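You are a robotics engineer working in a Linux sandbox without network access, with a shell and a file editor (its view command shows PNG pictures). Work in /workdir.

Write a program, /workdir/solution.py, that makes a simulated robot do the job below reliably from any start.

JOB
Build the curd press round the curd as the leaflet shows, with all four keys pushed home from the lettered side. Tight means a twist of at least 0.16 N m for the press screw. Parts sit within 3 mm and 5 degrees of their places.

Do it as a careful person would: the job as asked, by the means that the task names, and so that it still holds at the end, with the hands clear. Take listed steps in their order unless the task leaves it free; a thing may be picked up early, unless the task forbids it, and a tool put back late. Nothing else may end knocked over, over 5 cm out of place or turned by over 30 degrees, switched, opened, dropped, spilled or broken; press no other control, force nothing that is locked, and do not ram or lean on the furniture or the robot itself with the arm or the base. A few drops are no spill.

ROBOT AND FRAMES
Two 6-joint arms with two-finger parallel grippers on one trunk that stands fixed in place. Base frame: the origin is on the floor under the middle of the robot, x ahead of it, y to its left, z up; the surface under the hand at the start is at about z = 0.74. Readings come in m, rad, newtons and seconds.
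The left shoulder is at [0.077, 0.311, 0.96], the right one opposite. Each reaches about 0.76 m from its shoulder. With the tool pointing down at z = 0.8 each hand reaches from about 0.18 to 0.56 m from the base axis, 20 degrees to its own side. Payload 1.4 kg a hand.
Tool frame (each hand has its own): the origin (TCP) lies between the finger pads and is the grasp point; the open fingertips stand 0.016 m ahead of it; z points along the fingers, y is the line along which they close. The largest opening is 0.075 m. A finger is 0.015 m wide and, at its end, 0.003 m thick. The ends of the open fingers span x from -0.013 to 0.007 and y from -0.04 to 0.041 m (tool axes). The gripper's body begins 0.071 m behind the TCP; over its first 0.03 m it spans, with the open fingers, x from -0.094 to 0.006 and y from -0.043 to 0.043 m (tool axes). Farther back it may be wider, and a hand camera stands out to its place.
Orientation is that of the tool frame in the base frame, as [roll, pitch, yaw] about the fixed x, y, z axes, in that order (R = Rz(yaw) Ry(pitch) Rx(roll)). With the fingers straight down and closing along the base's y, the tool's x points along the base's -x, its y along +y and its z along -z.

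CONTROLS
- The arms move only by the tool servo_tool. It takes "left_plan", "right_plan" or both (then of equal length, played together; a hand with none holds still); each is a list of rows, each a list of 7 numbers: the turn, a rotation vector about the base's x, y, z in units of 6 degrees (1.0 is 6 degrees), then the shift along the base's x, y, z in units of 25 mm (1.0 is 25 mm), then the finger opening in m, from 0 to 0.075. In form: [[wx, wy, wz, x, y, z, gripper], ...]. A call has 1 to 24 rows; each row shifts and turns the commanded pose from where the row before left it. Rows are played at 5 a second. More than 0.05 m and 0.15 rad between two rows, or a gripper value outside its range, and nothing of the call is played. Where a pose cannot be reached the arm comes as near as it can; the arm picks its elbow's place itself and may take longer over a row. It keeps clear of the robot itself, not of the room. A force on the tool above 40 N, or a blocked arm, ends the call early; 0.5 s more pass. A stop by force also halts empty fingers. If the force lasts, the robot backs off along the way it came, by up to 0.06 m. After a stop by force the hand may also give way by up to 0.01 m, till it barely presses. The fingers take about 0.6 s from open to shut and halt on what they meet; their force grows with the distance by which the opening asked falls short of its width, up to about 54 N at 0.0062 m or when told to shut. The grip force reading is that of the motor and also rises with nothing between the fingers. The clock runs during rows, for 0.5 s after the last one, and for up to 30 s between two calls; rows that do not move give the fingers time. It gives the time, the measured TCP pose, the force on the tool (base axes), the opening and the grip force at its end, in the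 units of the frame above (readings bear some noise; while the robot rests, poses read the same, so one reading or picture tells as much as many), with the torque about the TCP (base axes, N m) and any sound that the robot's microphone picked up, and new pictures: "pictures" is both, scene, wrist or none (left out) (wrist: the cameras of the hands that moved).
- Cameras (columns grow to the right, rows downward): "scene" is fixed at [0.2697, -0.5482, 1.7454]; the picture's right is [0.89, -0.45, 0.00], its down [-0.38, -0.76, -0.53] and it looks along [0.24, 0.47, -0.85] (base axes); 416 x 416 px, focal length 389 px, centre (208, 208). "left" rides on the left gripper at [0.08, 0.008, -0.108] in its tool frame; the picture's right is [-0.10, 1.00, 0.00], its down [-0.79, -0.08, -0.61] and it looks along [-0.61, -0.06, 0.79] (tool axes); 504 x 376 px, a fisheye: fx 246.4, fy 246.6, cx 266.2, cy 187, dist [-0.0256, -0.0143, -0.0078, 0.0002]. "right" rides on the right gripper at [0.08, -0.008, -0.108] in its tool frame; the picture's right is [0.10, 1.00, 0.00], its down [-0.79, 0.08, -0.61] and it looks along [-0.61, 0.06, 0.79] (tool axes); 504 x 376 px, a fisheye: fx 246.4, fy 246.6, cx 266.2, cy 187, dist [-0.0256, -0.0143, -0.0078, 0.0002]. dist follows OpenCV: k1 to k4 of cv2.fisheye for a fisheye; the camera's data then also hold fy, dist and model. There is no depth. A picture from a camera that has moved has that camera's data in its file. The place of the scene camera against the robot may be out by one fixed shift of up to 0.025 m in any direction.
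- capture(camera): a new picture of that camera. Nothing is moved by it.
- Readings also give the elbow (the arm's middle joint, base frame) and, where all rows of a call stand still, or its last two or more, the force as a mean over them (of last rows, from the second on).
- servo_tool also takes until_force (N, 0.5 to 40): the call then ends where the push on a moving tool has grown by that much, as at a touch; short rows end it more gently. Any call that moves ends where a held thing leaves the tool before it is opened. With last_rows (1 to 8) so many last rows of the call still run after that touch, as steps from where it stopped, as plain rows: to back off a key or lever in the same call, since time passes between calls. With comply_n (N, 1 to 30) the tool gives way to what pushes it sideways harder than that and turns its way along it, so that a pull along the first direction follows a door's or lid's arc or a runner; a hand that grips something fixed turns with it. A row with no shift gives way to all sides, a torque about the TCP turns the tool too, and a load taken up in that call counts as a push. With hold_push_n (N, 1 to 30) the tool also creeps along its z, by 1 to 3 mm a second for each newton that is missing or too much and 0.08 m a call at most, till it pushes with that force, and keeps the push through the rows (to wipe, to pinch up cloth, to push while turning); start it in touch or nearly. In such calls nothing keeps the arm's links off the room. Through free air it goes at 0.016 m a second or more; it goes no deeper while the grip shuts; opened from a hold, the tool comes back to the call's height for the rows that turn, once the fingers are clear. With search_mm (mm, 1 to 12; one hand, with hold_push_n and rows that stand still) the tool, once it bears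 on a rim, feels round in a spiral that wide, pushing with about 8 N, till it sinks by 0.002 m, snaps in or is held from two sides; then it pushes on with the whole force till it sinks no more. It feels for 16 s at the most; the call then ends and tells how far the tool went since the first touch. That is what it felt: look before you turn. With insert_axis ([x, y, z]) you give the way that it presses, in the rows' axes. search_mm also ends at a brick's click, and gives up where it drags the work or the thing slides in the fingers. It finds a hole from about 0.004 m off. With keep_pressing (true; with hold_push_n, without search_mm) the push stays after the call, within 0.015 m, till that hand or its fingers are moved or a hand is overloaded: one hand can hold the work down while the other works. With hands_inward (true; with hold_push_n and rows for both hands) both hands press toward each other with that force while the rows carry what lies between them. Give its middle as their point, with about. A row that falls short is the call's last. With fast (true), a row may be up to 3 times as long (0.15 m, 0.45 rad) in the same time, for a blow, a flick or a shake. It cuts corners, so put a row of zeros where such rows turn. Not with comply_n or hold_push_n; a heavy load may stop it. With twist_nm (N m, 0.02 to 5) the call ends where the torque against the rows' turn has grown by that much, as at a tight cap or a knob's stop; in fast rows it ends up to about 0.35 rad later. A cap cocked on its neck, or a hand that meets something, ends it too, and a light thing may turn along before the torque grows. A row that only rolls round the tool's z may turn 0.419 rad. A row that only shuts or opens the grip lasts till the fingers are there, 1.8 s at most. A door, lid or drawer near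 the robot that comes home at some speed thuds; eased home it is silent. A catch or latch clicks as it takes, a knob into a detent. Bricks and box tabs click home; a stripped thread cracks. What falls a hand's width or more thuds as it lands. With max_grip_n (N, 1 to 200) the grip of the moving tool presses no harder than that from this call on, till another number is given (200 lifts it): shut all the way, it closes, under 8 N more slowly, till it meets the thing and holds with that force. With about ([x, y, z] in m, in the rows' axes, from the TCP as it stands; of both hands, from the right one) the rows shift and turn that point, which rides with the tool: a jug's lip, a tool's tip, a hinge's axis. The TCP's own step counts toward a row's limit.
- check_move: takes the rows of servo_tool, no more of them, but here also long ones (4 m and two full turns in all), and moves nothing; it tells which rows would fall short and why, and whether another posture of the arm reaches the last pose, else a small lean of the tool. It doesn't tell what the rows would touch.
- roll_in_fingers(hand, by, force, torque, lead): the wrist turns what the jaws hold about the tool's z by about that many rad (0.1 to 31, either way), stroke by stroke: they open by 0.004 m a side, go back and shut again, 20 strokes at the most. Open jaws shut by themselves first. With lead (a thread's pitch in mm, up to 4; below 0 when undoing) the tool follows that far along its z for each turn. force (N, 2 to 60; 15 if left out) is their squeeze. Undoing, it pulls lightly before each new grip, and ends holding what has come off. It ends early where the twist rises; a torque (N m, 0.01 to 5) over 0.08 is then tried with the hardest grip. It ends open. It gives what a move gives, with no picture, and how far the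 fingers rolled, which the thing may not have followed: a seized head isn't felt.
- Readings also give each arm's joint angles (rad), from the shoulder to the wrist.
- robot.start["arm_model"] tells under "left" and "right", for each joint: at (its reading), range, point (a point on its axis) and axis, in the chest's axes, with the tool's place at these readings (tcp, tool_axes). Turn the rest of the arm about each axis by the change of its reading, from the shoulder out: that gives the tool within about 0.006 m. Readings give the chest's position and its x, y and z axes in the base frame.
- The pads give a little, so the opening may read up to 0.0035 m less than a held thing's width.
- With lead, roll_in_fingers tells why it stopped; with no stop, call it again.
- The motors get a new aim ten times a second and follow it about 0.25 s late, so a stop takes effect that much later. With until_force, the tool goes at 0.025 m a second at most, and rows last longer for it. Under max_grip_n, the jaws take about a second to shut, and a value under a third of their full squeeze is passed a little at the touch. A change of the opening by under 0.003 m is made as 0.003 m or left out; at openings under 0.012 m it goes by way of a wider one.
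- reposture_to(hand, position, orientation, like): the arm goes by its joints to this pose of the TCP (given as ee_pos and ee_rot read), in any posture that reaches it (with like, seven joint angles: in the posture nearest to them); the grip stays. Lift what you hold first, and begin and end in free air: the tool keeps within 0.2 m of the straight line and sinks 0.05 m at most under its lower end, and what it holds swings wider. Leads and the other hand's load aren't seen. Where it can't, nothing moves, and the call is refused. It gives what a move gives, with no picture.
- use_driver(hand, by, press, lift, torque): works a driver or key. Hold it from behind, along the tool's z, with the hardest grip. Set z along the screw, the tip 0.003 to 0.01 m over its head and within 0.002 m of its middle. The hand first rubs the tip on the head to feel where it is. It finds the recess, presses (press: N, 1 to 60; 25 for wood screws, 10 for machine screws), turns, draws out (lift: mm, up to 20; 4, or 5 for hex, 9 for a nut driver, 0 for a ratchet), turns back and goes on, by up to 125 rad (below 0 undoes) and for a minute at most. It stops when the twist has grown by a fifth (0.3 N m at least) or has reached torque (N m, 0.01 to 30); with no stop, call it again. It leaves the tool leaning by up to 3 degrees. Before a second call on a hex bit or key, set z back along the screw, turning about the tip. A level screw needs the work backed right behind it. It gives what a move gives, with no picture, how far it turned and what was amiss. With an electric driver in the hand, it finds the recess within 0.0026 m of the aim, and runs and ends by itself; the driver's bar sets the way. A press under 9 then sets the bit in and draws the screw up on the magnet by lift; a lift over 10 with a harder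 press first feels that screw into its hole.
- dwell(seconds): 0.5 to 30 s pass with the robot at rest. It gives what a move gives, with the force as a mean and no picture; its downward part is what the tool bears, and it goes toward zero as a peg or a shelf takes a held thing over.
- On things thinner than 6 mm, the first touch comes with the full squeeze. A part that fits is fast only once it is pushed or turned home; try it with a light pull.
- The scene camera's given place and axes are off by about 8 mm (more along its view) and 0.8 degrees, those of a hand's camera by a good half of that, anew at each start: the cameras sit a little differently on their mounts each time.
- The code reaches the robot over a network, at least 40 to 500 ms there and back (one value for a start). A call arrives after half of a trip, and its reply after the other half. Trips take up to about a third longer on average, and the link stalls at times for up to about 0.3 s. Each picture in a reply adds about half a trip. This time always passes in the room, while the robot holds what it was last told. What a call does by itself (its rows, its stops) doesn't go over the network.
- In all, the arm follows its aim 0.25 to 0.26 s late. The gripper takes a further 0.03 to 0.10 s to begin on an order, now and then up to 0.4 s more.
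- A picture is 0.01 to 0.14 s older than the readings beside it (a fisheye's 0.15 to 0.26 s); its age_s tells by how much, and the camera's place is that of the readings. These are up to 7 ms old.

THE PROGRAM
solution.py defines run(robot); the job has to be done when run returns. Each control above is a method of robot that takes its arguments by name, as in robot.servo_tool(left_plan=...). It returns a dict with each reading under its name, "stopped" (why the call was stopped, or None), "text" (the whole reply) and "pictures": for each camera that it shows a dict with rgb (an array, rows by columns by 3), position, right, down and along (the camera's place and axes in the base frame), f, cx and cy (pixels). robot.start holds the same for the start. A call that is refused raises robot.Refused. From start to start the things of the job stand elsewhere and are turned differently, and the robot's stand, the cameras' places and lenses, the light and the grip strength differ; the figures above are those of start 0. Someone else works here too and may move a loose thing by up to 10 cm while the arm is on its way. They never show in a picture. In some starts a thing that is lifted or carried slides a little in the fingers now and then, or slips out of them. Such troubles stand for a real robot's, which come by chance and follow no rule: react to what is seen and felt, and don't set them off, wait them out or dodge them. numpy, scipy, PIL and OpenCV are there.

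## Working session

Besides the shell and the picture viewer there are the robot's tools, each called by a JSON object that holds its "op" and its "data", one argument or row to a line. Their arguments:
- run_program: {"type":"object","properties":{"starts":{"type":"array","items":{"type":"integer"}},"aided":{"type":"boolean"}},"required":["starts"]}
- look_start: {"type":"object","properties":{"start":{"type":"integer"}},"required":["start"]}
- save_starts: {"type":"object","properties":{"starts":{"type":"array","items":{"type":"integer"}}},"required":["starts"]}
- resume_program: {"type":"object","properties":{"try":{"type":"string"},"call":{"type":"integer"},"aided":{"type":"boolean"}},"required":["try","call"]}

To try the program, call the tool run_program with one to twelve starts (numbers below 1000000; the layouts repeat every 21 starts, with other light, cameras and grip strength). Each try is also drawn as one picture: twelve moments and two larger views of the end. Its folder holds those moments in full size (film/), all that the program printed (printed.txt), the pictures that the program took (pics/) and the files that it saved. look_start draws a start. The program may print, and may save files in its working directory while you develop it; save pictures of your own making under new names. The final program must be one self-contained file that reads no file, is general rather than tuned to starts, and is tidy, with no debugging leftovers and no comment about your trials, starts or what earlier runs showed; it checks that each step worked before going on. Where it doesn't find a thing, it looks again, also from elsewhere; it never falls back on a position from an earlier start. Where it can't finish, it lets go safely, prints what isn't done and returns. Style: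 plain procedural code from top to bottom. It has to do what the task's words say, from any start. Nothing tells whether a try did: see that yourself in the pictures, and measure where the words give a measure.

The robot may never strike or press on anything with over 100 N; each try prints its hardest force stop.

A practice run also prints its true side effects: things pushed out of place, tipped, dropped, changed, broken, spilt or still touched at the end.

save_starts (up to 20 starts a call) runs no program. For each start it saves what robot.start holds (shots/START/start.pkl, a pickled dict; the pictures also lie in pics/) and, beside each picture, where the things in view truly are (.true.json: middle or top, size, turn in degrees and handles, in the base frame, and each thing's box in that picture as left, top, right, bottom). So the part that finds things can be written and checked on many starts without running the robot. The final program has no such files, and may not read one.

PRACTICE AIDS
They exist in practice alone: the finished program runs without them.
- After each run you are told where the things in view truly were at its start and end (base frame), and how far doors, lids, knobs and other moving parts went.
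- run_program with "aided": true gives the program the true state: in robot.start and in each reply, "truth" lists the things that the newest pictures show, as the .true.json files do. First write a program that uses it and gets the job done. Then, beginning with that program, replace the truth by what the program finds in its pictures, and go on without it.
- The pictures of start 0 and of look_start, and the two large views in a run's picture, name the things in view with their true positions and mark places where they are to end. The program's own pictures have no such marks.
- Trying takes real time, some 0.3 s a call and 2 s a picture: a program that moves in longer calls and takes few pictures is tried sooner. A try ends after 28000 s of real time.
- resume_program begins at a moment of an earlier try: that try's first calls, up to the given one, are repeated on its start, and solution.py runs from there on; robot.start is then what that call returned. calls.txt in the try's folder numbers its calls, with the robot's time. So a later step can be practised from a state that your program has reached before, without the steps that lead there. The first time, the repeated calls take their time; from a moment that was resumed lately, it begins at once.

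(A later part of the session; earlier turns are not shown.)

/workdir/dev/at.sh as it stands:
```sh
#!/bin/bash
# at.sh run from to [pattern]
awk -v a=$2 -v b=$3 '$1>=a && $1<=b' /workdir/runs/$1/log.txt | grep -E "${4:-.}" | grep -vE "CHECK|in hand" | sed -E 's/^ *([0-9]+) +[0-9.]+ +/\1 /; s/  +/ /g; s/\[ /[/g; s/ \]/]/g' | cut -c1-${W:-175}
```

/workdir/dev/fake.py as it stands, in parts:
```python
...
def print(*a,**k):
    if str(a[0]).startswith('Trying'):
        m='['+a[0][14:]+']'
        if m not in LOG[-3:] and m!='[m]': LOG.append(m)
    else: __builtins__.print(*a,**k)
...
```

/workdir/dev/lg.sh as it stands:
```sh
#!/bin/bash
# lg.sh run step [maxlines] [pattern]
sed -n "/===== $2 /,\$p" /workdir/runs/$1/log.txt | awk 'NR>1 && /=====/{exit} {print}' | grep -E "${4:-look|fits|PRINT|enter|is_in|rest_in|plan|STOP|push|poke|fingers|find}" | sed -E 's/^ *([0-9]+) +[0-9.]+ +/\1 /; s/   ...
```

```bash
cd /workdir; cat > dev/entries.py <<'EOF'
import re,sys,glob
pre,name=sys.argv[1],sys.argv[2]
num=lambda s:[float(x) for x in s.split()]
for f in sorted(glob.glob(f'/workdir/runs/{pre}*/log.txt')):
    cur=None; row=''; truth=''
    for l in open(f):
        if '=====' in l:
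            if row: print(row); row=''
            cur=l.split('=====')[1].strip(); 
        if not cur or not cur.endswith(name): continue
        m=re.search(r'T \[(.*?)\] est \[(.*?)\]',l)
        if m: truth=[round(a-b,1) for a,b in zip(num(m[1]),num(m[2]))]
        m=re.search(r'enter (\d) foot \[(.*?)\] rot \[(.*?)\]( toe \[(.*?)\])?',l)
        if m:
            if m[1]=='1':
                if row: print(row)
                row=f"{f.split('/')[-2][-2:]}:{cur.split()[0]} {l.split()[0]} e{truth}".replace(', ',',')
            v=num(m[5] or m[2]); row+=' '+('t' if m[5] else 'f')+','.join(f'{x:.1f}' for x in v)
        m=re.search(r'is_in (\w+) foot \[(.*?)\]',l)
        if m and row: row+=f' in{m[1][0]} {num(m[2])[2]:.0f}'
        m=re.search(r'fits (\w+)',l)
        if m and row: row+=f' sits{m[1][0]}'
    if row: print(row)
EOF
python3 dev/entries.py 021 "end board"
```

```text
10:6 183 e[-2.3,-0.8,1.1] t1.6,-1.2,59.0 t1.7,-0.3,56.5 t2.9,5.9,49.3 f1.6,4.4,37.5 inT -1 sitsT
10:7 216 e[-0.6,0.3,0.2] t-1.6,-1.2,60.4 t0.0,-1.0,56.1 t0.9,4.5,48.0 f0.2,4.2,37.3 inT -0 sitsT
12:6 205 e[0.4,-0.9,0.5] t0.7,-3.5,54.7 t0.5,-4.2,54.3 t-1.6,2.7,48.6 f-2.9,3.1,36.7 inT 0 sitsT
12:7 236 e[0.2,-0.4,0.7] t-3.8,-3.3,56.2 t0.0,-4.6,55.3 t0.1,-0.1,50.9 f-0.1,3.1,41.2 inT -1 sitsT
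13:6 184 e[-0.4,-1.0,-0.2] t3.4,-3.8,59.8 t-0.1,-2.8,56.2 t-1.5,-1.5,56.7 f-1.2,-4.2,62.5 inF 63
13:6 197 e[0.4,-0.6,-0.7] t3.5,-3.1,63.8 t0.6,-1.3,58.5 t0.2,3.5,53.5 f-1.2,3.6,42.7 inT 2 sitsT
13:7 235 e[-1.1,-0.2,-0.7] t0.2,-3.5,58.1 t-0.3,-7.0,55.3 t3.4,-4.6,55.5 f3.7,-8.7,61.2 inF 62
13:7 251 e[0.0,0.2,-2.0] t-1.0,-3.2,58.2 t0.8,-4.8,56.3 t1.2,4.6,49.2 f1.2,0.4,46.2 inT 2 sitsF
13:7 293 e[-0.5,-0.3,-0.1] t-2.1,-3.0,59.3 t12.6,-1.6,49.2
13:7 302 e[-0.1,0.0,-0.2] t-2.6,-2.3,59.8 t13.0,-1.3,51.6
13:7 308 e[-0.1,-0.4,-0.8] t-3.2,-1.1,59.1 t11.0,-2.3,51.0
13:7 314 e[-0.2,0.3,-0.7] t-3.6,-2.3,61.2 t11.8,-2.9,53.7
13:7 320 e[0.8,0.0,-0.8] t-1.6,-0.7,58.8 t14.1,-0.2,49.6
13:7 331 e[0.8,0.0,-0.8] t0.4,1.0,0.6 sitsT
13:7 353 e[-0.1,-0.2,0.3] t-2.8,-4.4,58.2 t2.5,-3.4,54.4 t-3.1,4.1,46.1 f-4.5,5.7,36.5 inT 1 sitsF
13:7 383 e[0.4,0.2,-0.6] t-1.1,-1.6,60.5 t17.5,-4.7,56.5
13:7 389 e[-0.2,-0.4,-0.3] t-1.5,-3.5,58.9 t3.8,-6.3,57.0 t1.5,-1.8,55.2 f-4.6,3.6,46.3 inT 1 sitsF
13:7 421 e[-1.9,-4.6,-7.9] t0.1,-0.0,0.7 sitsT
14:6 189 e[-0.5,0.3,-0.5] t2.3,-3.0,57.5 t0.2,-4.2,55.5 t-0.2,1.3,49.3 f-1.3,5.1,35.4 inT 0 sitsT
14:7 221 e[-0.3,0.9,-1.0] t-3.2,-4.3,61.4 t-1.6,-2.7,55.1 t-1.1,4.6,46.1 f-1.1,3.8,36.7 inT 0 sitsT
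15:6 181 e[0.2,0.6,-0.9] t2.9,-3.8,58.8 t-0.4,-2.2,56.6 t-1.8,2.4,50.7 f-2.4,4.0,40.4 inT 1 sitsT
15:7 215 e[0.9,-0.5,-0.8] t-1.7,-3.7,57.5 t-0.6,-5.9,56.0 t1.2,-3.2,56.8 f1.5,-6.2,62.9 inF 62
15:7 231 e[-0.4,-1.4,-0.3] t-3.0,-3.0,62.1 t0.2,-3.8,56.6 t0.9,3.5,49.2 f0.7,3.4,39.9 inT 8 sitsF
15:7 262 e[0.4,-0.6,-0.1] t-1.7,-1.8,61.5 t0.8,-1.4,58.5 t1.2,3.4,53.7 f1.2,3.6,45.6 inT 8 sitsF
15:7 293 e[-0.5,-15.5,-2.4] t1.2,-0.8,8.4 sitsT
15:7 316 e[0.4,-1.4,0.0] t-3.3,-2.6,61.9 t-0.4,-4.1,55.9 t1.0,5.4,49.3 f0.7,4.6,41.1 inT 9 sitsF inT -1 sitsT
17:6 177 e[-0.8,0.1,-0.6] t1.6,-1.9,58.0 t1.0,-1.2,56.6 t0.4,3.0,50.2 f-0.5,3.8,38.3 inT 1 sitsT
17:7 212 e[0.6,-1.6,-0.3] t-1.9,-2.5,59.7 t-1.8,-4.6,56.3 t-0.4,4.5,48.5 f-0.2,4.1,40.7 inT 1 sitsT
18:6 176 e[-0.9,0.6,0.1] t4.8,-4.1,62.4 t-17.8,-3.1,56.1
18:6 182 e[-0.2,0.6,-0.6] t4.1,-2.4,62.3 t-14.9,-4.2,56.5
18:6 188 e[-0.9,0.5,0.0] t4.8,-1.4,62.4 t1.5,-1.0,57.4 t-0.5,5.3,49.3 f-0.9,3.2,38.3 inT 1 sitsT
18:7 229 e[-3.5,-2.4,2.4] t-2.7,-1.6,59.0 t4.1,-2.9,53.7 t5.9,-1.9,53.9 f6.4,-2.6,60.5 inF 62
18:7 242 e[-2.7,-0.2,0.4] t-2.7,-2.7,59.2 t3.6,-4.0,54.6 t5.4,-2.3,54.6 f5.9,-5.3,61.0 inF 59
18:7 258 e[-2.2,-0.6,-1.4] t-1.7,-2.1,60.0 t3.5,-2.5,56.1 t3.8,4.3,49.6 f4.2,4.3,41.0 inT 2 sitsF
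18:7 297 e[0.0,0.9,0.0] t-1.3,-2.7,60.9 t0.5,-3.9,55.5 t1.3,3.3,48.5 f1.0,2.5,39.0 inT -1 sitsT
19:6 200 e[0.9,-1.4,1.0] t2.7,-4.5,59.3 t-0.5,-4.2,55.9 t-1.4,-0.2,47.8 f-0.8,2.0,40.5 inT -0 sitsT
19:7 233 e[0.4,-0.2,-0.4] t-1.7,-2.5,59.0 t-0.8,-5.2,55.5 t-0.4,4.2,46.5 f-0.4,5.0,37.2 inT -0 sitsT
t2:6 160 e[-0.4,0.3,-0.7] t2.7,-3.0,58.7 t1.0,-3.4,56.8 t-1.1,2.8,51.9 f-1.8,5.5,38.8 inT 1 sitsF inT -4 sitsT
t2:7 207 e[0.7,-1.8,-0.9] t-2.0,-4.0,59.6 t-0.4,-4.0,56.9 t1.3,-3.2,56.9 f1.8,-3.9,62.8 inF 63
t2:7 220 e[0.5,-0.5,-0.9] t-1.2,-2.6,62.8 t-0.0,-1.4,56.7 t0.3,4.6,48.2 f0.4,3.9,39.3 inT 3 sitsT
t8:6 162 e[-1.0,-2.0,11.8] t3.5,-1.4,58.1 t-13.8,0.2,46.7
t8:6 168 e[-2.3,3.5,17.3] t4.2,-1.8,59.8 t-11.5,-0.0,47.6
t8:6 180 e[0.5,-5.5,0.7] t1.8,-1.9,57.8 t-13.5,-3.3,53.9
t8:6 186 e[1.3,-5.0,2.0] t1.8,-4.3,57.9 t-12.3,-4.2,54.5
t8:6 195 e[0.2,0.0,-0.7] t6.3,-4.3,62.7 t-16.1,-4.3,56.5
t8:6 206 e[0.2,0.0,-0.7] t0.6,-0.3,1.8 sitsT
t8:6 226 e[0.9,-0.1,0.6] t1.9,-2.6,60.5 t0.0,-1.1,55.4 t-1.4,5.0,46.8 f-2.3,3.8,36.7 inT -0 sitsT
t8:7 255 e[1.0,-1.2,-0.2] t-2.2,-2.4,61.9 t-0.7,-3.1,56.5 t0.0,4.7,48.5 f0.1,4.6,38.4 inT 11 sitsF
t8:7 286 e[-0.8,-1.3,-0.9] t-2.4,-2.2,59.9 t0.7,-3.7,56.4 t1.1,5.0,49.9 f1.4,4.2,40.9 inT 2 sitsF inT 3 sitsF inT 4 sitsT
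t9:6 171 e[1.2,0.2,-1.7] t2.2,-3.5,58.0 t-0.9,-5.0,57.4 t-1.1,-2.3,57.5 f-0.8,-5.5,63.5
t9:6 179 e[1.2,0.2,-1.7] t-0.0,0.6,2.4 sitsT
t9:6 201 e[0.8,0.1,-1.5] t2.7,-2.5,62.9 t-19.0,-2.2,56.8
t9:6 207 e[0.7,0.5,-0.7] t3.4,-2.6,59.3 t0.8,-3.7,56.4 t-1.1,0.8,51.2 f-2.0,3.7,39.1 inT -2 sitsT
t9:7 241 e[1.5,0.3,-1.1] t-2.1,-2.8,60.6 t-0.3,-2.7,56.4 t0.0,3.9,49.1 f0.3,4.0,40.4 inT 8 sitsF
t9:7 275 e[1.2,-2.1,0.6] t1.1,0.4,1.8 sitsT
t9:7 298 e[0.9,0.9,-1.4] t-1.8,-5.9,61.9 t16.1,-3.7,56.8
t9:7 304 e[1.1,0.9,-1.2] t-1.2,-3.9,63.3 t0.4,-2.5,57.8 t1.4,4.8,51.4 f1.0,3.4,44.1 inT 1 sitsT
```

```bash
cd /workdir; cat dev/show.py | head -30; G=.7 S=1 python3 dev/show.py 021_start15 2 150,0,850,520 229 230 241 242
```

```text
import cv2,numpy as np,glob,sys,os
if os.path.exists("/workdir/tmp/a.png"): os.remove("/workdir/tmp/a.png")
# show.py run cols crop(x0,y0,x1,y1|-) calls...
run,cols,crop=sys.argv[1],int(sys.argv[2]),sys.argv[3]
ims=[]
for c in sys.argv[4:]:
    r=run
    if ':' in c: r,c=c.split(':')
    f=glob.glob(f'/workdir/runs/{r}/v/{int(c):04d}?.jpg')[0];im=cv2.imread(f)
    if crop!='-':
        x0,y0,x1,y1=map(int,crop.split(','));im=im[y0:y1,x0:x1]
    im=((im/255.)**float(os.environ.get("G",1))*255).astype(np.uint8);z=float(os.environ.get("S",1));im=cv2.resize(im,None,fx=z,fy=z,interpolation=cv2.INTER_CUBIC);cv2.putText(im,f[-9:-4],(5,20),0,.7,(0,0,255),2);ims.append(im)
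while len(ims)%cols: ims.append(ims[0]*0)
S=np.vstack([np.hstack(ims[i:i+cols]) for i in range(0,len(ims),cols)])
if S.shape[1]>1500: S=cv2.resize(S,None,fx=1500/S.shape[1],fy=1500/S.shape[1],interpolation=cv2.INTER_AREA)
cv2.imwrite('/workdir/tmp/a.png',S)
```

View /workdir/tmp/a.png

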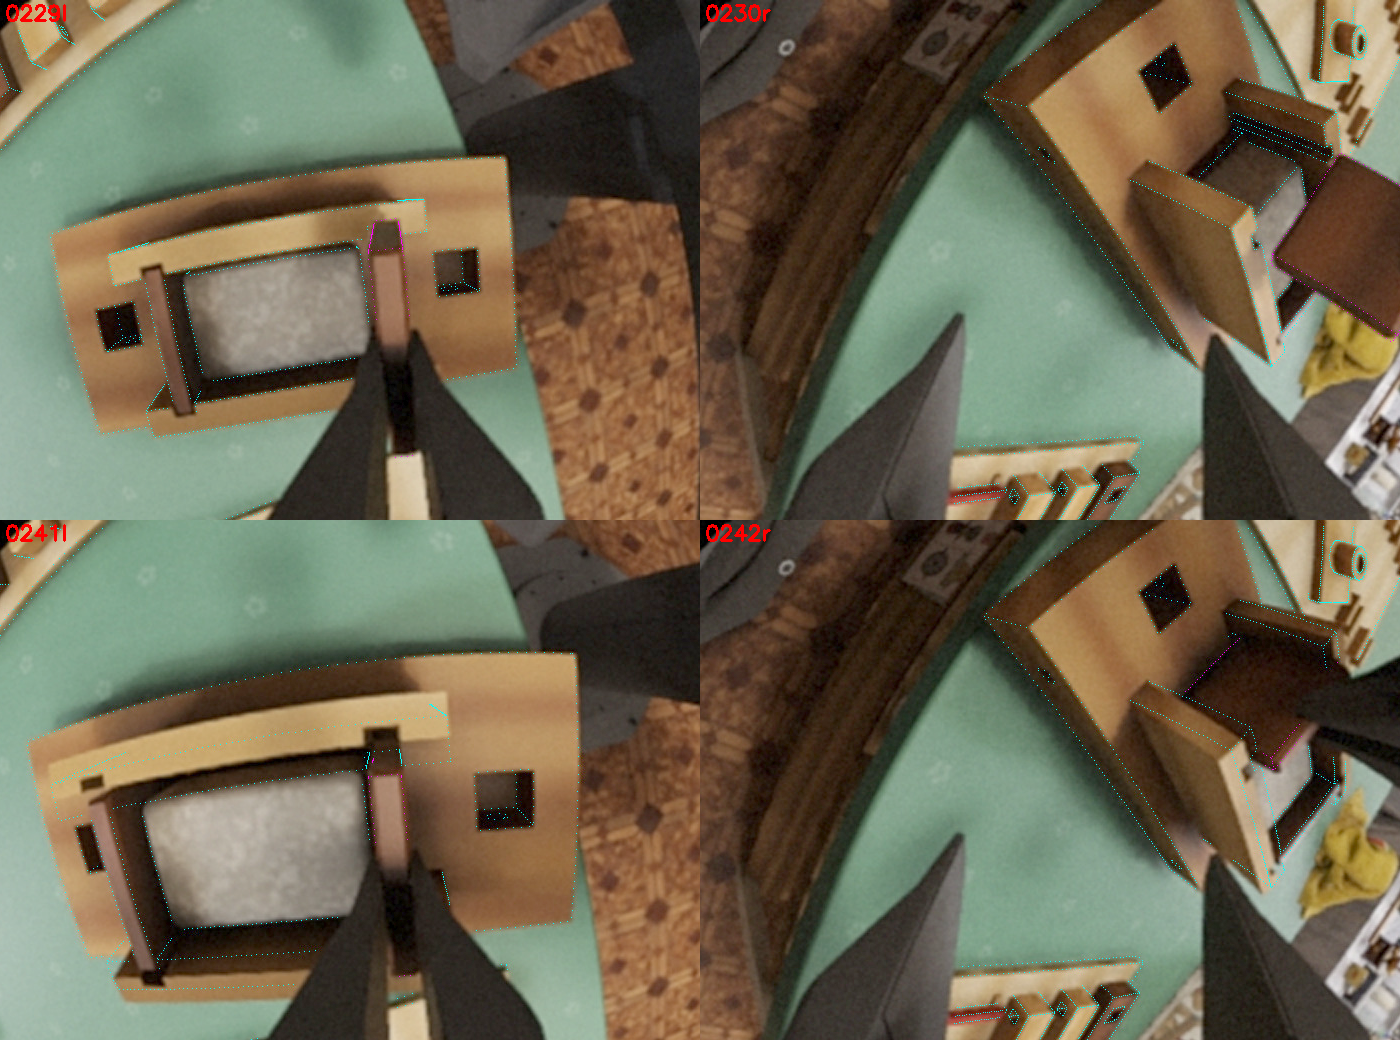

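```bash
cd /workdir; ls runs | sed 's/_.*//' | uniq -c | tail -8; python3 dev/entries.py 017 "end board" | cut -c1-130; echo; python3 dev/entries.py 021 "side board" | cut -c1-130
```

```text
      8 014
      4 015
      8 016
      8 017
      1 018
      1 019
      1 020
     12 021
11:6 170 e[-0.3,-1.2,-0.7] t3.3,-4.0,62.2 t-17.7,-4.0,56.7
11:6 176 e[-0.3,-0.8,-1.3] t4.6,-2.0,62.6 t-17.9,-4.3,56.0
11:6 182 e[0.3,-1.5,-0.6] t4.4,-2.3,62.9 t0.0,-1.3,58.1 t-1.0,6.8,51.8 f-1.9,3.7,41.1 inT -2 sitsT
11:7 215 e[0.4,1.7,-0.6] t-1.8,-2.9,59.6 t-1.6,-2.7,54.9 t0.4,5.5,47.9 f-0.2,3.1,37.9 inT 0 sitsF
11:7 249 e[-0.7,1.0,0.2] t-2.7,-1.9,61.5 t0.2,-2.2,56.9 t1.6,6.3,50.2 f0.4,3.0,41.1 inT 2 sitsT
t3:6 184 e[0.2,0.9,-0.8] t2.6,-2.9,60.7 t0.9,-1.6,57.1 t-1.4,6.8,47.9 f-2.0,4.3,39.3 inT 0 sitsT
t3:7 216 e[0.8,-0.6,0.1] t-1.8,-3.5,58.8 t-0.3,-5.5,55.4 t0.0,5.0,45.8 f0.1,3.3,36.0 inT 0 sitsT
t4:6 163 e[0.5,-0.1,-0.5] t3.1,-2.8,61.5 t0.2,-1.5,56.0 t-0.4,7.1,51.4 f-1.7,3.7,42.8 inT 1 sitsT
t4:7 199 e[1.1,-1.0,0.1] t-2.0,-4.2,61.1 t-0.6,-3.2,54.4 t1.4,5.2,47.3 f0.7,2.5,38.5 inT 2 sitsT
t5:6 158 e[-0.3,-0.9,0.1] t1.9,-2.2,56.9 t2.7,-3.0,56.5 t1.0,6.9,48.6 f-0.2,4.3,35.9 inT -4 sitsF inT 1 sitsT
t5:7 207 e[1.0,0.2,0.2] t-2.1,-3.5,57.5 t-1.1,-3.3,54.6 t1.0,6.3,47.1 f-0.2,3.7,36.7 inT 2 sitsT
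t6:6 170 e[0.6,0.7,-0.8] t2.1,-3.1,59.8 t-0.9,-2.2,56.4 t-1.9,8.5,46.6
t6:6 177 e[0.3,-0.1,-1.1] t4.5,-2.5,63.4 t-1.6,-1.3,56.6 t-2.3,6.8,48.6 f-2.5,4.3,37.3 inT 1 sitsT
t6:7 227 e[0.3,0.2,0.1] t-1.9,-3.4,58.0 t0.9,-6.4,55.8 t-1.0,5.1,47.5 f-1.3,4.0,38.1 inT -0 sitsT
t7:6 213 e[-0.7,-1.2,-0.7] t2.5,-2.4,59.2 t0.9,-3.2,56.8 t-0.9,7.2,47.1 f-1.1,5.2,33.9 inT 9 sitsF inT -1 sitsT
t7:7 262 e[-1.0,0.8,-0.6] t-3.2,-4.0,61.6 t1.1,-4.7,60.1
t7:7 268 e[-0.6,0.3,-0.6] t-1.4,-4.1,62.4 t0.4,-3.0,57.5 t1.7,5.2,51.9 f0.7,1.7,45.7 inT 1 sitsT

10:4 126 e[-1.0,-0.8,0.4] t3.9,-4.5,11.5 t4.5,0.4,7.0 t0.9,-1.6,3.7 f1.3,-0.7,1.2 inT -0 sitsT
10:5 155 e[-0.1,-0.3,0.1] t2.2,3.4,9.1 t2.5,0.6,2.5 t1.9,-0.8,-2.1 f-0.6,1.2,0.1 inT -0 sitsT
12:4 137 e[-1.2,-0.1,0.5] t5.0,-2.2,10.9 t1.2,0.7,9.0 t-1.7,-0.3,5.1 f-0.4,1.1,0.1 inT 0 sitsT
12:5 165 e[-0.5,0.5,0.0] t6.5,2.4,13.1 t7.2,-1.8,11.8
12:5 171 e[-0.7,-0.2,0.5] t7.7,2.2,12.7 t7.7,-2.6,11.4
12:5 177 e[0.2,0.3,0.2] t4.2,3.5,11.0 t6.6,-1.2,8.1 t-1.1,-0.5,4.6 f-0.5,0.8,0.9 inT 0 sitsT
13:4 130 e[-1.3,-0.8,0.5] t5.3,-2.9,11.9 t4.3,0.6,5.9 t-0.4,-0.2,1.0 f0.1,0.5,0.9 inT 0 sitsT
13:5 157 e[-0.8,-1.1,0.4] t6.1,2.8,11.2 t5.7,-0.9,9.1 t-0.1,-0.2,5.0 f-0.3,0.0,0.4 inT 0 sitsT
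14:4 135 e[-1.3,-0.6,0.8] t4.8,-3.3,10.6 t2.5,0.6,7.3 t0.5,-1.3,3.8 f-0.4,-0.6,1.2 inT 0 sitsT
14:5 162 e[-0.7,0.2,0.4] t4.5,2.3,10.4 t4.3,-0.7,4.4 t0.3,-0.8,-0.3 f-0.8,1.0,-0.2 inT 0 sitsT
15:4 126 e[0.4,-0.1,0.4] t4.4,-3.6,11.4 t4.3,-0.1,8.6 t-0.9,-2.5,6.5 f1.0,-0.4,1.1 inT 1 sitsT
15:5 153 e[-0.9,-0.8,0.7] t3.2,1.9,11.0 t3.8,-0.6,7.1 t-0.7,0.8,2.4 f-0.6,0.9,0.9 inT 0 sitsT
17:4 121 e[-0.4,-0.6,0.6] t2.5,-3.3,10.7 t4.6,1.0,7.4 t0.3,-1.6,3.5 f-1.3,-1.3,-0.4 inT 0 sitsT
17:5 147 e[-1.8,-0.5,-0.3] t3.2,2.4,11.2 t4.0,-0.9,6.7 t1.0,-0.5,0.2 f-0.3,0.8,0.6 inT 1 sitsT
18:4 99 e[-0.3,-0.9,-0.4] t4.1,-3.1,11.7 t1.7,1.4,6.4 t-0.4,-1.0,4.0 f-1.1,0.3,1.1 inT 0 sitsT
18:5 123 e[-0.2,-0.2,0.5] t-0.4,-1.4,0.3 sitsT
18:5 143 e[-0.8,0.6,0.2] t5.0,3.0,10.9 t4.9,-0.9,6.4 t-0.5,-0.3,2.9 f-1.7,-0.5,-0.2 inT 0 sitsT
19:4 144 e[-0.1,-1.1,0.1] t5.0,-3.1,11.3 t3.1,0.8,6.6 t-0.4,-1.1,2.4 f0.0,1.4,0.4 inT 0 sitsT
19:5 171 e[0.2,-1.1,0.6] t3.4,1.3,8.4 t3.3,-0.1,4.7 t-0.4,-0.5,0.4 f-0.5,0.9,0.3 inT 0 sitsT
t2:4 98 e[-0.1,-0.1,-0.1] t2.9,-3.8,11.6 t0.9,1.3,6.3 t0.2,-0.7,1.2 f-0.5,1.6,0.5 inT 0 sitsT
t2:5 128 e[-0.4,0.1,0.8] t6.7,2.7,10.8 t6.8,-0.9,5.1 t0.2,0.6,-0.0 f-0.6,1.1,-0.1 inT 0 sitsT
t8:4 98 e[0.7,-0.2,0.4] t4.8,-3.2,10.6 t3.1,0.9,5.4 t-0.3,-1.1,3.2 f-0.9,-0.7,-0.1 inT 0 sitsT
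t8:5 128 e[0.1,-0.8,0.7] t3.4,2.5,11.2 t3.9,-1.4,5.6 t0.1,-1.5,1.1 f0.2,-0.0,0.4 inT 0 sitsT
t9:4 115 e[0.5,-0.2,0.2] t4.2,-3.8,11.4 t3.9,1.4,7.0 t-0.4,-0.3,3.5 f-0.9,1.6,0.7 inT 1 sitsT
t9:5 144 e[0.1,-0.1,0.0] t2.8,2.1,11.4 t2.4,-0.4,4.6 t0.2,-0.8,0.8 f-0.8,-0.1,0.7 inT 0 sitsT
```

```bash
cd /workdir; W=200 dev/at.sh 021_start13 270 294 'look|fits|PRINT|enter|is_in|rest_in|plan|STOP|push|fingers|move l'; G=.7 S=.8 python3 dev/show.py 021_start13 3 150,0,850,520 268 269 271 273 279 291
```

```text
272 move l at [369. 6. 895.] len 28 err [1. 1.3 -1.2] w 19.2
273 look l end bo 0.78/174/0 d0.7,0.6 T [-50.9 0.4 31.3] est [-52. 0.5 27.6] tilt 0 yaw -90.0
274 move l at [370. 9. 869.] len 23 err [-0.8 0.4 -0.5] w 19.2
275 look l end bo 0.70/184/5 d0.4,0.6 T [-50.9 0.4 31.3] est [-52.2 0.5 27.7] tilt 0 yaw -90.0
276 move l at [372. 14. 851.] len 17 err [-0.5 1.8 -1.5] w 19.2
277 move l at [374. 12. 853.] len 2 err [1.5 -0.6 1.3] w 19.2
278 move l at [371. 12. 851.] len 2 err [-0.9 -0.5 -0.7] w 19.2
279 fingers l 0.0 -> 9.0 F 54.9 moved [0.1 -0. 0.]
280 move l at [372. 12. 923.] len 75 err [-0.1 0.8 -3.3] w 9.2
281 look l end bo 0.65/186/3 d1.7,1.3 T [-52.1 0.1 104.3] est [-51. 0.6 101.3] tilt 1 yaw -91.0
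281 plan end board left -0.57 direct pt [0.18 -1.86 57.96] lean 12 skew 0 seat [374. 13. 786.]
283 move l at [384. 19. 935.] len 18 err [-0.9 0.5 2.] w 9.0
285 look l base 0.88/732/1 d0.3,0.1 | side b! 0.26/376/1 d0.0,0.0 | side b! 0.41/221/18 d0.0,0.0 | end bo! 0.28/72/0 d0.0,0.0 | end bo 0.74/190/4 d0.4,0.5 T [-47.8 3.3 115.3] est [-48.2 3.4 113.4] til
286 look r base 0.85/726/0 d0.3,0.0 | side b! 0.34/305/34 d0.0,0.0 | side b! 0.02/316/1 d0.0,0.0 | end bo 0.89/251/6 d2.0,0.6 T [-47.8 3.4 115.3] est [-48. 3.5 115.2] tilt 12 yaw 91.0
287 move l at [384. 19. 926.] len 14 err [-0.9 0.8 4.5] w 9.0
288 look l base 0.87/752/4 d0.9,0.2 | side b! 0.26/371/6 d0.0,0.0 | side b! 0.11/214/18 d0.0,0.0 | end bo! 0.30/75/0 d0.0,0.0 | end bo 0.73/183/3 d0.2,0.3 T [-48.2 1.2 105.3] est [-48.3 0.9 105.3] til
289 look r base 0.85/726/0 d0.1,0.0 | side b! 0.26/305/9 d0.0,0.0 | side b! 0.02/281/1 d0.0,0.0 | end bo 0.90/250/1 d0.2,0.3 T [-48.2 1.2 105.3] est [-48.3 0.9 105.6] tilt 13 yaw 91.0
290 move l at [384. 19. 920.] len 5 err [-1.7 1. -1.] w 9.0
291 look l base 0.87/761/2 d0.5,0.1 | side b! 0.29/383/6 d0.0,0.0 | side b! 0.02/219/9 d0.0,0.0 | end bo! 0.28/77/0 d0.0,0.0 | end bo 0.75/185/2 d0.2,0.3 T [-49.2 0.9 100.3] est [-48.8 1.1 100.2] tilt
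292 look r base 0.85/729/0 d0.1,0.0 | side b! 0.26/307/7 d0.0,0.0 | side b! 0.02/266/0 d0.0,0.0 | end bo 0.86/250/1 d0.2,0.1 T [-49.2 0.9 100.3] est [-48.7 1.2 100.4] tilt 13 yaw 91.0
293 enter 1 foot [-1.8 -2.9 63.2] rot [-5. 10. -0.1] toe [-2.1 -3. 59.3] F [0. 0. 0.]
294 enter 2 foot [12.8 -1.5 52.7] rot [-4.6 7.7 -0.1] toe [12.6 -1.6 49.2] F [1.3 -0. -1.]Traceback (most recent call last):
  File "/workdir/dev/show.py", line 9, in <module>
    f=glob.glob(f'/workdir/runs/{r}/v/{int(c):04d}?.jpg')[0];im=cv2.imread(f)
      ~~~~~~~~~~~~~~~~~~~~~~~~~~~~~~~~~~~~~~~~~~~~~~~~~~~^^^
IndexError: list index out of range
```

View /workdir/tmp/a.png

```text
The path /workdir/tmp/a.png does not exist. Please provide a valid path.
```

```bash
cd /workdir; G=.7 S=.7 python3 dev/show.py 021_start13 3 150,0,850,520 268 269 275 281 285 286
```

```text
(no output)
```

View /workdir/tmp/a.png

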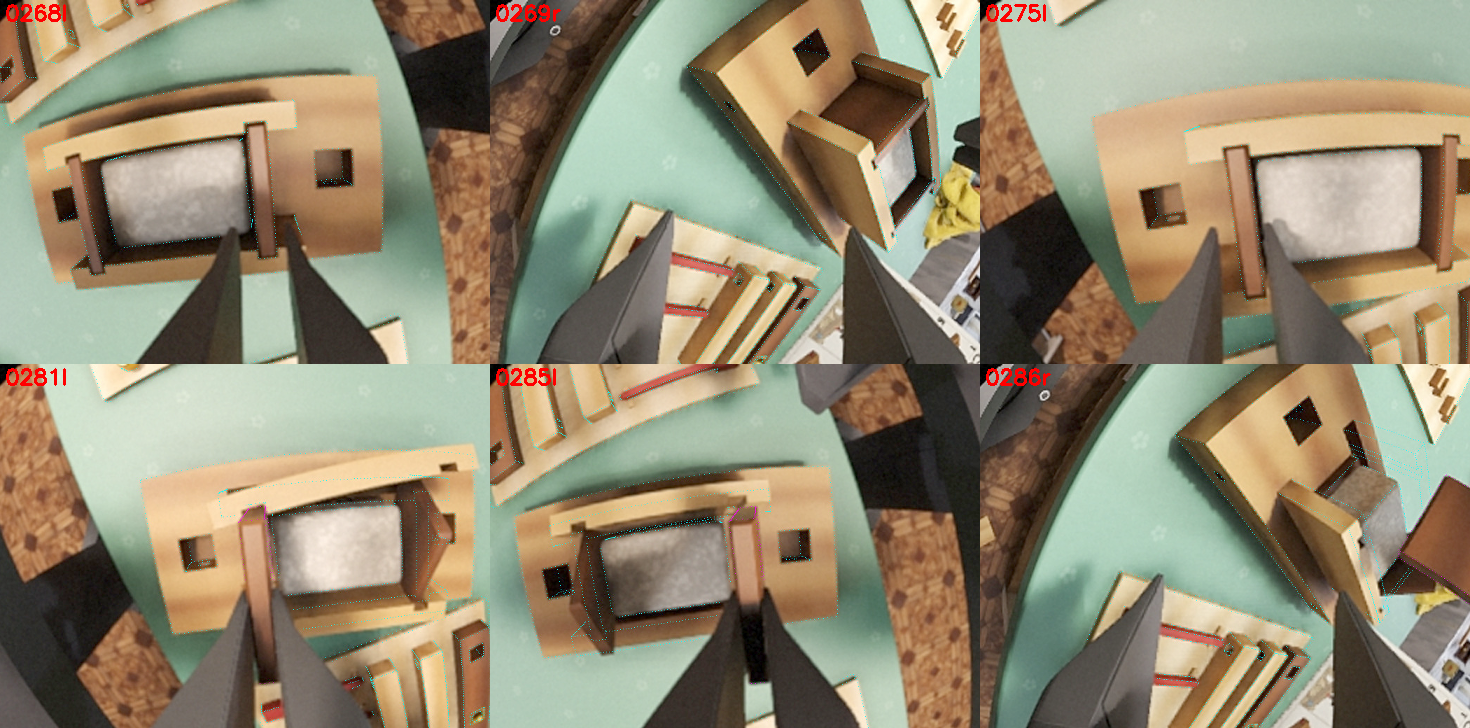

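```bash
cd /workdir; grep -E "=====|PRINT" runs/021_start14/log.txt | tail -16 | cut -c1-120; dev/lg.sh 021_start14 15 50; 
```

```text
 202  476.4 ===== 7 end board
 234  546.8 ===== 8 follower
 261  610.5 ===== 9 pad
 308  736.7 ===== 10 upright
 342  823.4 ===== 11 upright
 371  893.0 ===== 12 long key
 412  984.3 ===== 13 long key
 452 1071.0 ===== 14 beam
 458 1093.6 PRINT Trying again: the right arm is held up
 459 1099.7 PRINT Trying again: the right arm is held up
 461 1105.5 PRINT Trying again: the right arm cannot reach far enough
 471 1132.3 PRINT Trying again: the fingers do not get round the beam
 505 1208.0 ===== 15 short key
 541 1289.1 ===== 16 short key
 580 1388.4 ===== 17 screw
 629 1542.0 ===== 18 tighten
505 plan short key right -0.51 direct pt [0. -11. 6.] lean 30 skew 0 seat [513. -51. 912.]
507 look r short 0.79/147/0 d0.8,0.2 T d[1. 1. 1.] tilt 90 yaw -90.0
509 look r short 0.82/152/0 d0.7,0.0 T d[1. 1. 1.] tilt 90 yaw -90.0
511 fingers r 0.0 -> 14.8 F 60.1 moved [2.1 -0.4 1.2]
513 look r short 0.83/129/2 d1.9,0.3 T d[0. 2. 1.] tilt 90 yaw -90.0
513 plan short key right -0.04 direct pt [0.1 -11.55 7.46] lean 30 skew 0 seat [513. -51. 912.]
516 look r base 0.92/609/0 d0.5,0.0 | short 0.85/128/0 d0.3,0.4 T [98.9 -55.7 128.8] est [99.9 -55. 128.4] tilt 90 yaw 2.0
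517 look l base 0.92/36/0 d0.4,0.0 | short 0.80/139/1 d0.1,0.4 T [98.9 -55.7 128.8] est [99.9 -55.1 128.4] tilt 90 yaw 2.0
519 look r base 0.92/607/2 d0.5,0.1 | short 0.80/126/0 d0.1,0.3 T [99.5 -46.2 128.8] est [100.3 -45.3 128.7] tilt 90 yaw 2.0
520 look l base 0.93/36/0 d0.0,0.0 | short 0.76/142/0 d0.1,0.2 T [99.5 -46.2 128.8] est [100.4 -45.3 128.7] tilt 90 yaw 2.0
521 enter 1 foot [-1. 20.3 0.9] rot [-0.2 -0. 0.1] toe [-1. 20.3 0.9] F [0. 0. 0.]
522 push 1 foot [0.2 13.6 0.3] rot [-0.2 -0.1 0.1] F [0. 0. 0.]
523 push 1 foot [-0.2 0.9 0.4] rot [-0.2 -0. 0.2] F [0. 0. 0.]
524 rest_in 2 foot [-0.1 0.7 0.4] rot [-0.2 -0. 0.1] F [0. -0. -0.1]
525 look r base 0.86/698/1 d0.6,0.2 | short 0.72/95/1 d0.2,0.3 T [99.5 -18.3 127.8] est [100.2 -16.8 127.8] tilt 90 yaw 2.0
526 look l base 0.92/36/0 d0.2,0.0 | short 0.84/79/1 d0.2,0.7 T [99.3 -17.3 127.8] est [100.3 -16.6 127.6] tilt 90 yaw 2.0
526 is_in True foot [-0.1 0.6 -0.3] rot [0.5 0. 0.6]
527 fingers r 25.0 -> 24.6 F 0.0 moved [0.5 0.3 0.4]
529 look r base 0.84/715/2 d1.3,0.1 | short 0.80/147/2 d1.8,1.1 T [99.5 -18.2 126.8] est [100.2 -18.4 127.3] tilt 92 yaw 2.0
530 look l base 0.93/36/0 d0.1,0.0 | short 0.80/132/3 d1.6,1.3 T [99.5 -18.2 126.8] est [100.3 -17. 126.8] tilt 92 yaw 2.0
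530 is_in True foot [0.1 0.8 0.1] rot [-1.5 -0.7 0.8]
530 fits True foot [0.1 0.8 0.1] rot [-1.5 -0.7 0.8] [] -> foot [0.1 0.8 0.1] rot [-1.5 -0.7 0.8]
530 CHECKPOINT poke
533 look r base 0.96/214/0 d0.4,0.1 | short 0.75/235/1 d0.3,0.6 T [99.5 -18.3 126.8] est [100. -17. 126.8] tilt 92 yaw 2.0
534 look l base 0.93/36/0 d0.0,0.0 | short 0.80/133/0 d0.1,0.2 T [99.5 -18.3 126.8] est [100.1 -17. 126.8] tilt 92 yaw 2.0
535 push 1 foot [0.2 16.1 1.] rot [0.1 0.4 0.3] F [0. 0. 0.]
536 push 1 foot [-0.4 3.5 2.7] rot [-0.2 0.1 -0.1] F [0. 0. 0.]
537 push 1 foot [-0. 0.4 1.1] rot [-0.1 -0.1 -0.1] F [0. 0. 0.]
538 poke 1 foot [-0.1 -4.7 5.2] rot [-1.1 0.2 0.1] F [0. -3. -0.]
540 look r base 0.98/273/0 d0.1,0.1 | uprigh! 0.39/156/1 d0.0,0.0 | short 0.80/204/2 d0.6,1.6 T [99.7 -11.1 126.8] est [99.2 -9.4 127.8] tilt 92 yaw 0.0
541 look l base 0.92/36/0 d0.2,0.0 | short 0.84/124/2 d0.6,0.7 T [99.7 -11. 126.8] est [99.5 -9.3 127.2] tilt 92 yaw 0.0
541 is_in True foot [0.2 -0.2 1.] rot [-2.1 0.2 0.4]
541 fits True foot [0.2 -0.2 1.] rot [-2.1 0.2 0.4] [] -> foot [0.2 -0.2 1.] rot [-2.1 0.2 0.4]
```

```bash
cd /workdir; dev/lg.sh 021_start14 16 50; 
```

```text
541 plan short key right -0.28 direct pt [0. -11. 4.] lean 12 skew 0 seat [319. -1. 912.]
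543 look r short 0.85/197/0 d0.6,0.2 T d[1. 1. 1.] tilt 90 yaw -90.0
545 look r short 0.84/213/0 d0.3,0.1 T d[1. 1. 1.] tilt 90 yaw -90.0
547 fingers r 0.0 -> 14.8 F 59.7 moved [-0.4 -0.4 -0.6]
549 look r short 0.82/161/1 d1.0,0.4 T d[0. 0. 2.] tilt 90 yaw -90.0
549 plan short key right -0.01 direct pt [0.07 -13.09 4.77] lean 12 skew 0 seat [319. -1. 912.]
553 look r base 0.88/543/0 d0.5,0.1 | short 0.73/161/1 d0.3,0.2 T [-100.2 -56.9 129.3] est [-100.3 -56.4 129.3] tilt 90 yaw 0.0
554 look l base 0.94/418/0 d0.4,0.1 | short 0.78/125/2 d1.3,0.5 T [-100.4 -56.1 129.3] est [-100.2 -57.3 130.2] tilt 90 yaw 0.0
556 look r base 0.81/569/2 d0.4,0.1 | short 0.74/160/0 d0.1,0.2 T [-101. -45.9 126.3] est [-100.2 -46.4 127.2] tilt 90 yaw 1.0
557 look l base 0.92/466/1 d0.3,0.0 | short 0.87/125/0 d0.1,0.1 T [-101. -46. 126.3] est [-100.2 -46.5 127.2] tilt 90 yaw 1.0
558 enter 1 foot [0.1 22. -0.3] rot [0.2 0.1 0.] toe [0.1 22. -0.3] F [0. 0. 0.]
559 push 1 foot [0.1 15. -0.5] rot [-0. 0.1 0.] F [0. 0. 0.]
560 push 1 foot [-0.1 3.4 0.4] rot [-0.1 0. 0.] F [0. 0. 0.]
561 push 1 foot [0.4 0.2 0.2] rot [-0.2 0. 0.] F [0. 0. 0.]
562 rest_in 2 foot [0.5 0. 0.3] rot [-0.2 0. 0.] F [-0. -0. -0.1]
563 look r base 0.80/617/1 d0.5,0.1 | short 0.66/96/0 d0.5,0.8 T [-100.8 -15.2 126.3] est [-100.9 -16.5 127.] tilt 90 yaw 1.0
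564 look l base 0.94/417/1 d0.4,0.1 | short 0.85/64/0 d0.2,0.1 T [-101.8 -15.3 126.3] est [-100.9 -16.4 127.2] tilt 90 yaw 1.0
564 is_in True foot [0.2 -0.3 -0.5] rot [0.7 -0. 0.3]
565 fingers r 25.0 -> 24.9 F 0.1 moved [-0. 0.1 -0.1]
567 look r base 0.77/664/1 d1.4,0.2 | follow! 0.43/95/1 d0.0,0.0 | short 0.77/154/1 d0.6,0.5 T [-100.6 -16. 126.3] est [-100.8 -16.7 126.7] tilt 92 yaw 0.0
568 look l base 0.94/417/1 d0.2,0.0 | short 0.79/133/1 d0.3,0.7 T [-100.6 -16.1 126.3] est [-100.7 -16.5 126.6] tilt 92 yaw 0.0
568 is_in True foot [-0. -0.3 -0.3] rot [-0.5 0.2 0.2]
568 fits True foot [-0. -0.3 -0.3] rot [-0.5 0.2 0.2] [] -> foot [-0. -0.3 -0.3] rot [-0.5 0.2 0.2]
568 CHECKPOINT poke
572 look l base 0.90/355/1 d0.6,0.1 | short 0.79/272/2 d0.5,0.6 T [-100.6 -16. 126.3] est [-100.5 -16.3 126.6] tilt 92 yaw 0.0
573 look r base 0.87/219/0 d0.3,0.1 | short ! 0.00/0/0 d0.0,0.0 T [-100.6 -15.9 126.3] est [-100.5 -16.3 126.6] tilt 92 yaw 0.0
574 push 1 foot [1.6 17.7 -0.6] rot [0.2 -0. 0.2] F [0. 0. 0.]
575 push 1 foot [1. 6.3 0.6] rot [-0.2 -0.1 -0.2] F [0. 0. 0.]
576 push 1 foot [-0.1 1.7 -0.2] rot [-0.2 -0.1 -0.3] F [0. 0. 0.]
577 poke 1 foot [1.4 -5. 3.9] rot [-1.5 -0.1 0.5] F [-0. -3. -0.]
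579 look l base 0.88/273/0 d0.4,0.0 | short 0.76/256/2 d1.0,1.3 T [-101.1 -9.8 126.3] est [-100.1 -9.7 127.1] tilt 92 yaw 0.0
580 look r base 0.86/219/0 d0.4,0.1 | short ! 0.00/0/0 d0.0,0.0 T [-101.2 -9.7 126.3] est [-100. -9.7 127.1] tilt 92 yaw 0.0
580 is_in True foot [-1.1 -0.2 0.2] rot [-0.8 0.7 -0.7]
580 fits True foot [-1.1 -0.2 0.2] rot [-0.8 0.7 -0.7] [] -> foot [-1.1 -0.2 0.2] rot [-0.8 0.7 -0.7]
```

```bash
cd /workdir; W=170 dev/at.sh 021_start14 580 660 'look|fits|PRINT|plan|STOP|fingers|move|=====' | sed 's/T \[.*//; s/T d.*//' | head -90
```

```text
580 look r base 0.86/219/0 d0.4,0.1 | short ! 0.00/0/0 d0.0,0.0 
580 fits True foot [-1.1 -0.2 0.2] rot [-0.8 0.7 -0.7] [] -> foot [-1.1 -0.2 0.2] rot [-0.8 0.7 -0.7]
580 ===== 17 screw
580 plan screw right -7.5 staging pt [0. 3. 18.] lean 2 skew 0 seat [448. -290. 762.]
581 move r at [355. -379. 820.] len 205 err [0.8 -0.4 2.1] w 24.9
582 look r screw 0.56/256/10 d2.3,6.0 
583 move r at [354. -377. 792.] len 28 err [-2.7 -0.3 0.1] w 24.9
584 look r screw 0.57/252/3 d0.9,1.5 
585 move r at [359. -375. 775.] len 18 err [0.9 0.3 1.1] w 24.9
586 fingers r 0.0 -> 14.2 F 59.7 moved [0.1 -1. -0.5]
587 move r at [358. -375. 797.] len 25 err [-1.2 1.4 -1.8] w 14.2
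588 look r screw 0.64/112/1 d0.7,1.1 
588 plan screw right -1.11 staging pt [0. 3.41 18.65] lean 6 skew 0 seat [522. -197. 762.]
589 move r at [521. -216. 794.] len 228 err [0.1 -0.8 -1.] w 14.2
590 look r screw 0.53/110/0 d0.4,0.2 
591 move r at [520. -215. 783.] len 11 err [-1.1 0.2 -2.5] w 14.2
596 fingers r 23.2 -> 23.2 F 0.0 moved [-0.7 0.3 0.2]
597 move r at [520. -216. 821.] len 45 err [0.9 -0.2 -2.] w 23.2
598 look r screw 0.55/248/3 d1.5,3.5 
598 fits True foot [-1.7 -1. 0.2] rot [1.9 5.4 -2.1] [] -> foot [-1.7 -1. 0.2] rot [1.9 5.4 -2.1]
598 plan screw right -1.15 direct pt [0. 0. 55.] lean 14 skew 0 seat [422. -0. 888.]
599 move r at [522. -267. 816.] len 51 err [0.7 -0.7 1.3] w 65.3
600 look r screw 0.60/398/7 d1.1,2.0 T?
601 move r at [519. -260. 793.] len 29 err [-0.6 -0.4 3.1] w 65.3
602 look r screw 0.56/461/6 d0.9,1.3 
603 move r at [519. -255. 774.] len 21 err [0.5 0.3 1.8] w 65.3
604 move r at [518. -254. 773.] len 2 err [-0.2 0.9 0.2] w 65.3
605 fingers r 0.0 -> 55.4 F 60.7 moved [0.4 -0.3 0.4]
606 move r at [519. -255. 795.] len 25 err [0.7 -0.1 -2.7] w 55.4
607 look r screw 0.61/426/3 d0.2,2.5 
607 plan screw right -0.22 direct pt [-0.22 -0.17 54.13] lean 14 skew 0 seat [422. -0. 888.]
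608 move l at [290. 447. 999.] len 493 err [-0. -2.9 -1.] w 0.0
610 move r at [409. -4. 979.] len 329 err [0.2 -0.2 1.1] w 55.4
611 move l at [486. 72. 945.] len 429 err [-2.6 0.9 -1.7] w 75.1
612 look r base! 0.00/0/0 d0.0,0.0 | screw 0.41/423/11 d3.7,2.9 
613 look l base 0.86/271/1 d0.6,0.1 | screw 0.60/233/5 d1.9,0.2 
614 move r at [409. -4. 972.] len 5 err [0.7 0.4 0.2] w 55.4
615 look r base! 0.00/0/0 d0.0,0.0 | screw 0.57/440/1 d0.4,0.2 
616 look l base 0.85/271/1 d0.3,0.0 | screw 0.60/238/2 d0.4,0.3 
624 look r base! 0.00/0/0 d0.0,0.0 | short ! 0.05/134/1 d0.0,0.0 | short ! 0.10/132/0 d0.0,0.0 | screw! 0.34/339/3 d0.0,0.0 
625 look l base 0.76/272/2 d0.3,0.1 | screw 0.47/160/7 d2.2,2.3 
626 fingers r 65.0 -> 65.0 F 0.0 moved [-0.9 -0.7 -2.4]
627 move r at [377. -30. 958.] len 45 err [1.1 0.3 2.1] w 65.0
628 look r base! 0.00/0/0 d0.0,0.0 | short ! 0.12/108/1 d0.0,0.0 | short ! 0.31/215/2 d0.0,0.0 | screw 0.55/334/12 d0.6,3.6 
629 look l base 0.82/277/3 d0.4,0.1 | screw 0.44/254/5 d2.8,5.5 
629 fits True foot [0. -2.6 -2.6] rot [-6.9 -2.1 5.2] [] -> foot [0. -2.6 -2.6] rot [-6.9 -2.1 5.2]
629 ===== 18 tighten
630 move l at [292. 451. 1002.] len 428 err [2.4 1.3 2.4] w 75.1
631 move r at [420. -7. 985.] len 59 err [-1.6 -1. -2.3] w 40.0
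632 move l at [516. 140. 1033.] len 384 err [0. -1.9 0.4] w 75.1
633 look r base 0.90/391/0 d0.3,0.1 | short ! 0.05/84/0 d0.0,0.0 | short ! 0.22/108/2 d0.0,0.0 | screw! 0.24/364/9 d0.0,0.0 | screw! 0.24/364/9 d0.0,0.0 T?
634 look l base 0.80/128/1 d0.7,0.1 | screw 0.52/171/6 d2.3,0.4 | screw 0.54/171/3 d0.6,0.2 T?
635 move r at [421. -5. 954.] len 31 err [-0.1 -0.2 -0.] w 40.0
636 fingers r 18.0 -> 18.0 F 0.4 moved [1.1 0.9 -0.4]
639 fingers r 75.0 -> 74.8 F 0.1 moved [-0.4 -1. -4.5]
641 move r at [423. -5. 952.] len 3 err [1.5 0.1 -1.3] w 74.8
642 look r base 0.95/200/1 d0.7,0.1 | short ! 0.10/76/1 d0.0,0.0 | short ! 0.27/78/1 d0.0,0.0 | screw 0.54/433/9 d2.0,5.8 | screw 0.58/418/3 d0.5,0.5 T?
643 look l base 0.75/141/2 d0.6,0.1 | screw 0.59/115/2 d0.3,0.3 | screw 0.60/111/1 d0.2,0.2 T?
644 fingers r 18.0 -> 18.3 F 1.0 moved [-0.5 -0.5 0.8]
648 fingers r 75.0 -> 75.1 F 0.0 moved [-0. -0.8 -2.9]
650 move r at [421. -1. 953.] len 0 err [0.7 1.2 0.2] w 75.1
651 look r base 0.95/195/1 d0.6,0.1 | short ! 0.13/60/0 d0.0,0.0 | short ! 0.27/69/0 d0.0,0.0 | screw 0.65/420/3 d0.6,0.5 | screw 0.66/420/1 d0.3,0.2 T?
652 look l base 0.81/104/0 d0.1,0.0 | screw 0.61/111/1 d0.3,0.1 | screw 0.62/111/1 d0.2,0.1 T?
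653 fingers r 18.0 -> 18.0 F 2.1 moved [-0.9 -1.2 0.4]
657 fingers r 75.0 -> 75.1 F 0.1 moved [0.7 0.9 -1.9]
659 move r at [420. -2. 951.] len 2 err [-0.5 0.1 0.] w 75.1
660 look r base 0.91/213/1 d0.3,0.0 | short ! 0.29/74/0 d0.0,0.0 | screw 0.58/424/1 d0.3,0.6 | screw 0.60/424/1 d0.2,0.2 T?
```

```bash
cd /workdir; W=170 dev/at.sh 021_start14 616 626 'enter|push|rest_in|is_in|look' | sed 's/.*T \[/T [/'; G=.7 S=.72 python3 dev/show.py 021_start14 2 - 615 616 624 625
```

```text
T [-3.3 -0.6 160.5] est [-2.5 0.2 160.4] tilt 8 yaw 136.0
617 enter 1 foot [-3.5 -1.5 18.6] rot [-0.7 8.3 0.1] toe [-3.6 -1.5 17.6] F [0. 0. 0.]
618 enter 2 foot [2.3 0.4 8.4] rot [0.7 7.1 0.4] toe [2.3 0.5 7.5] F [1.1 0. -1.]
619 enter 2 foot [-1.6 -0.1 2.5] rot [0.1 0.2 -0.1] F [-0. -0. -1.5]
620 push 1 foot [-2. -1.7 3.8] rot [-0.6 0.6 0.3] F [0. 0. 0.]
621 push 7 foot [-1.9 0.1 2.7] rot [0. 0.5 0.2] F [-0. -0. -1.5]
622 push 7 foot [-2.4 -0.4 3.5] rot [-0.3 0.7 -0.2] F [-0. -0. -3.]
623 rest_in 2 foot [0. 1.3 1.4] rot [0.3 0.4 -0.2] F [-0. -0. -1.5]
T [0.6 0.4 136.5] est [-0.1 -0.9 136.6] tilt 0
T [0.7 0.4 136.5] est [0.9 0.1 135.1] tilt 0 yaw 164.0
625 is_in True foot [-2.2 -0.4 -0.7] rot [-1.2 2.2 -0.1]
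```

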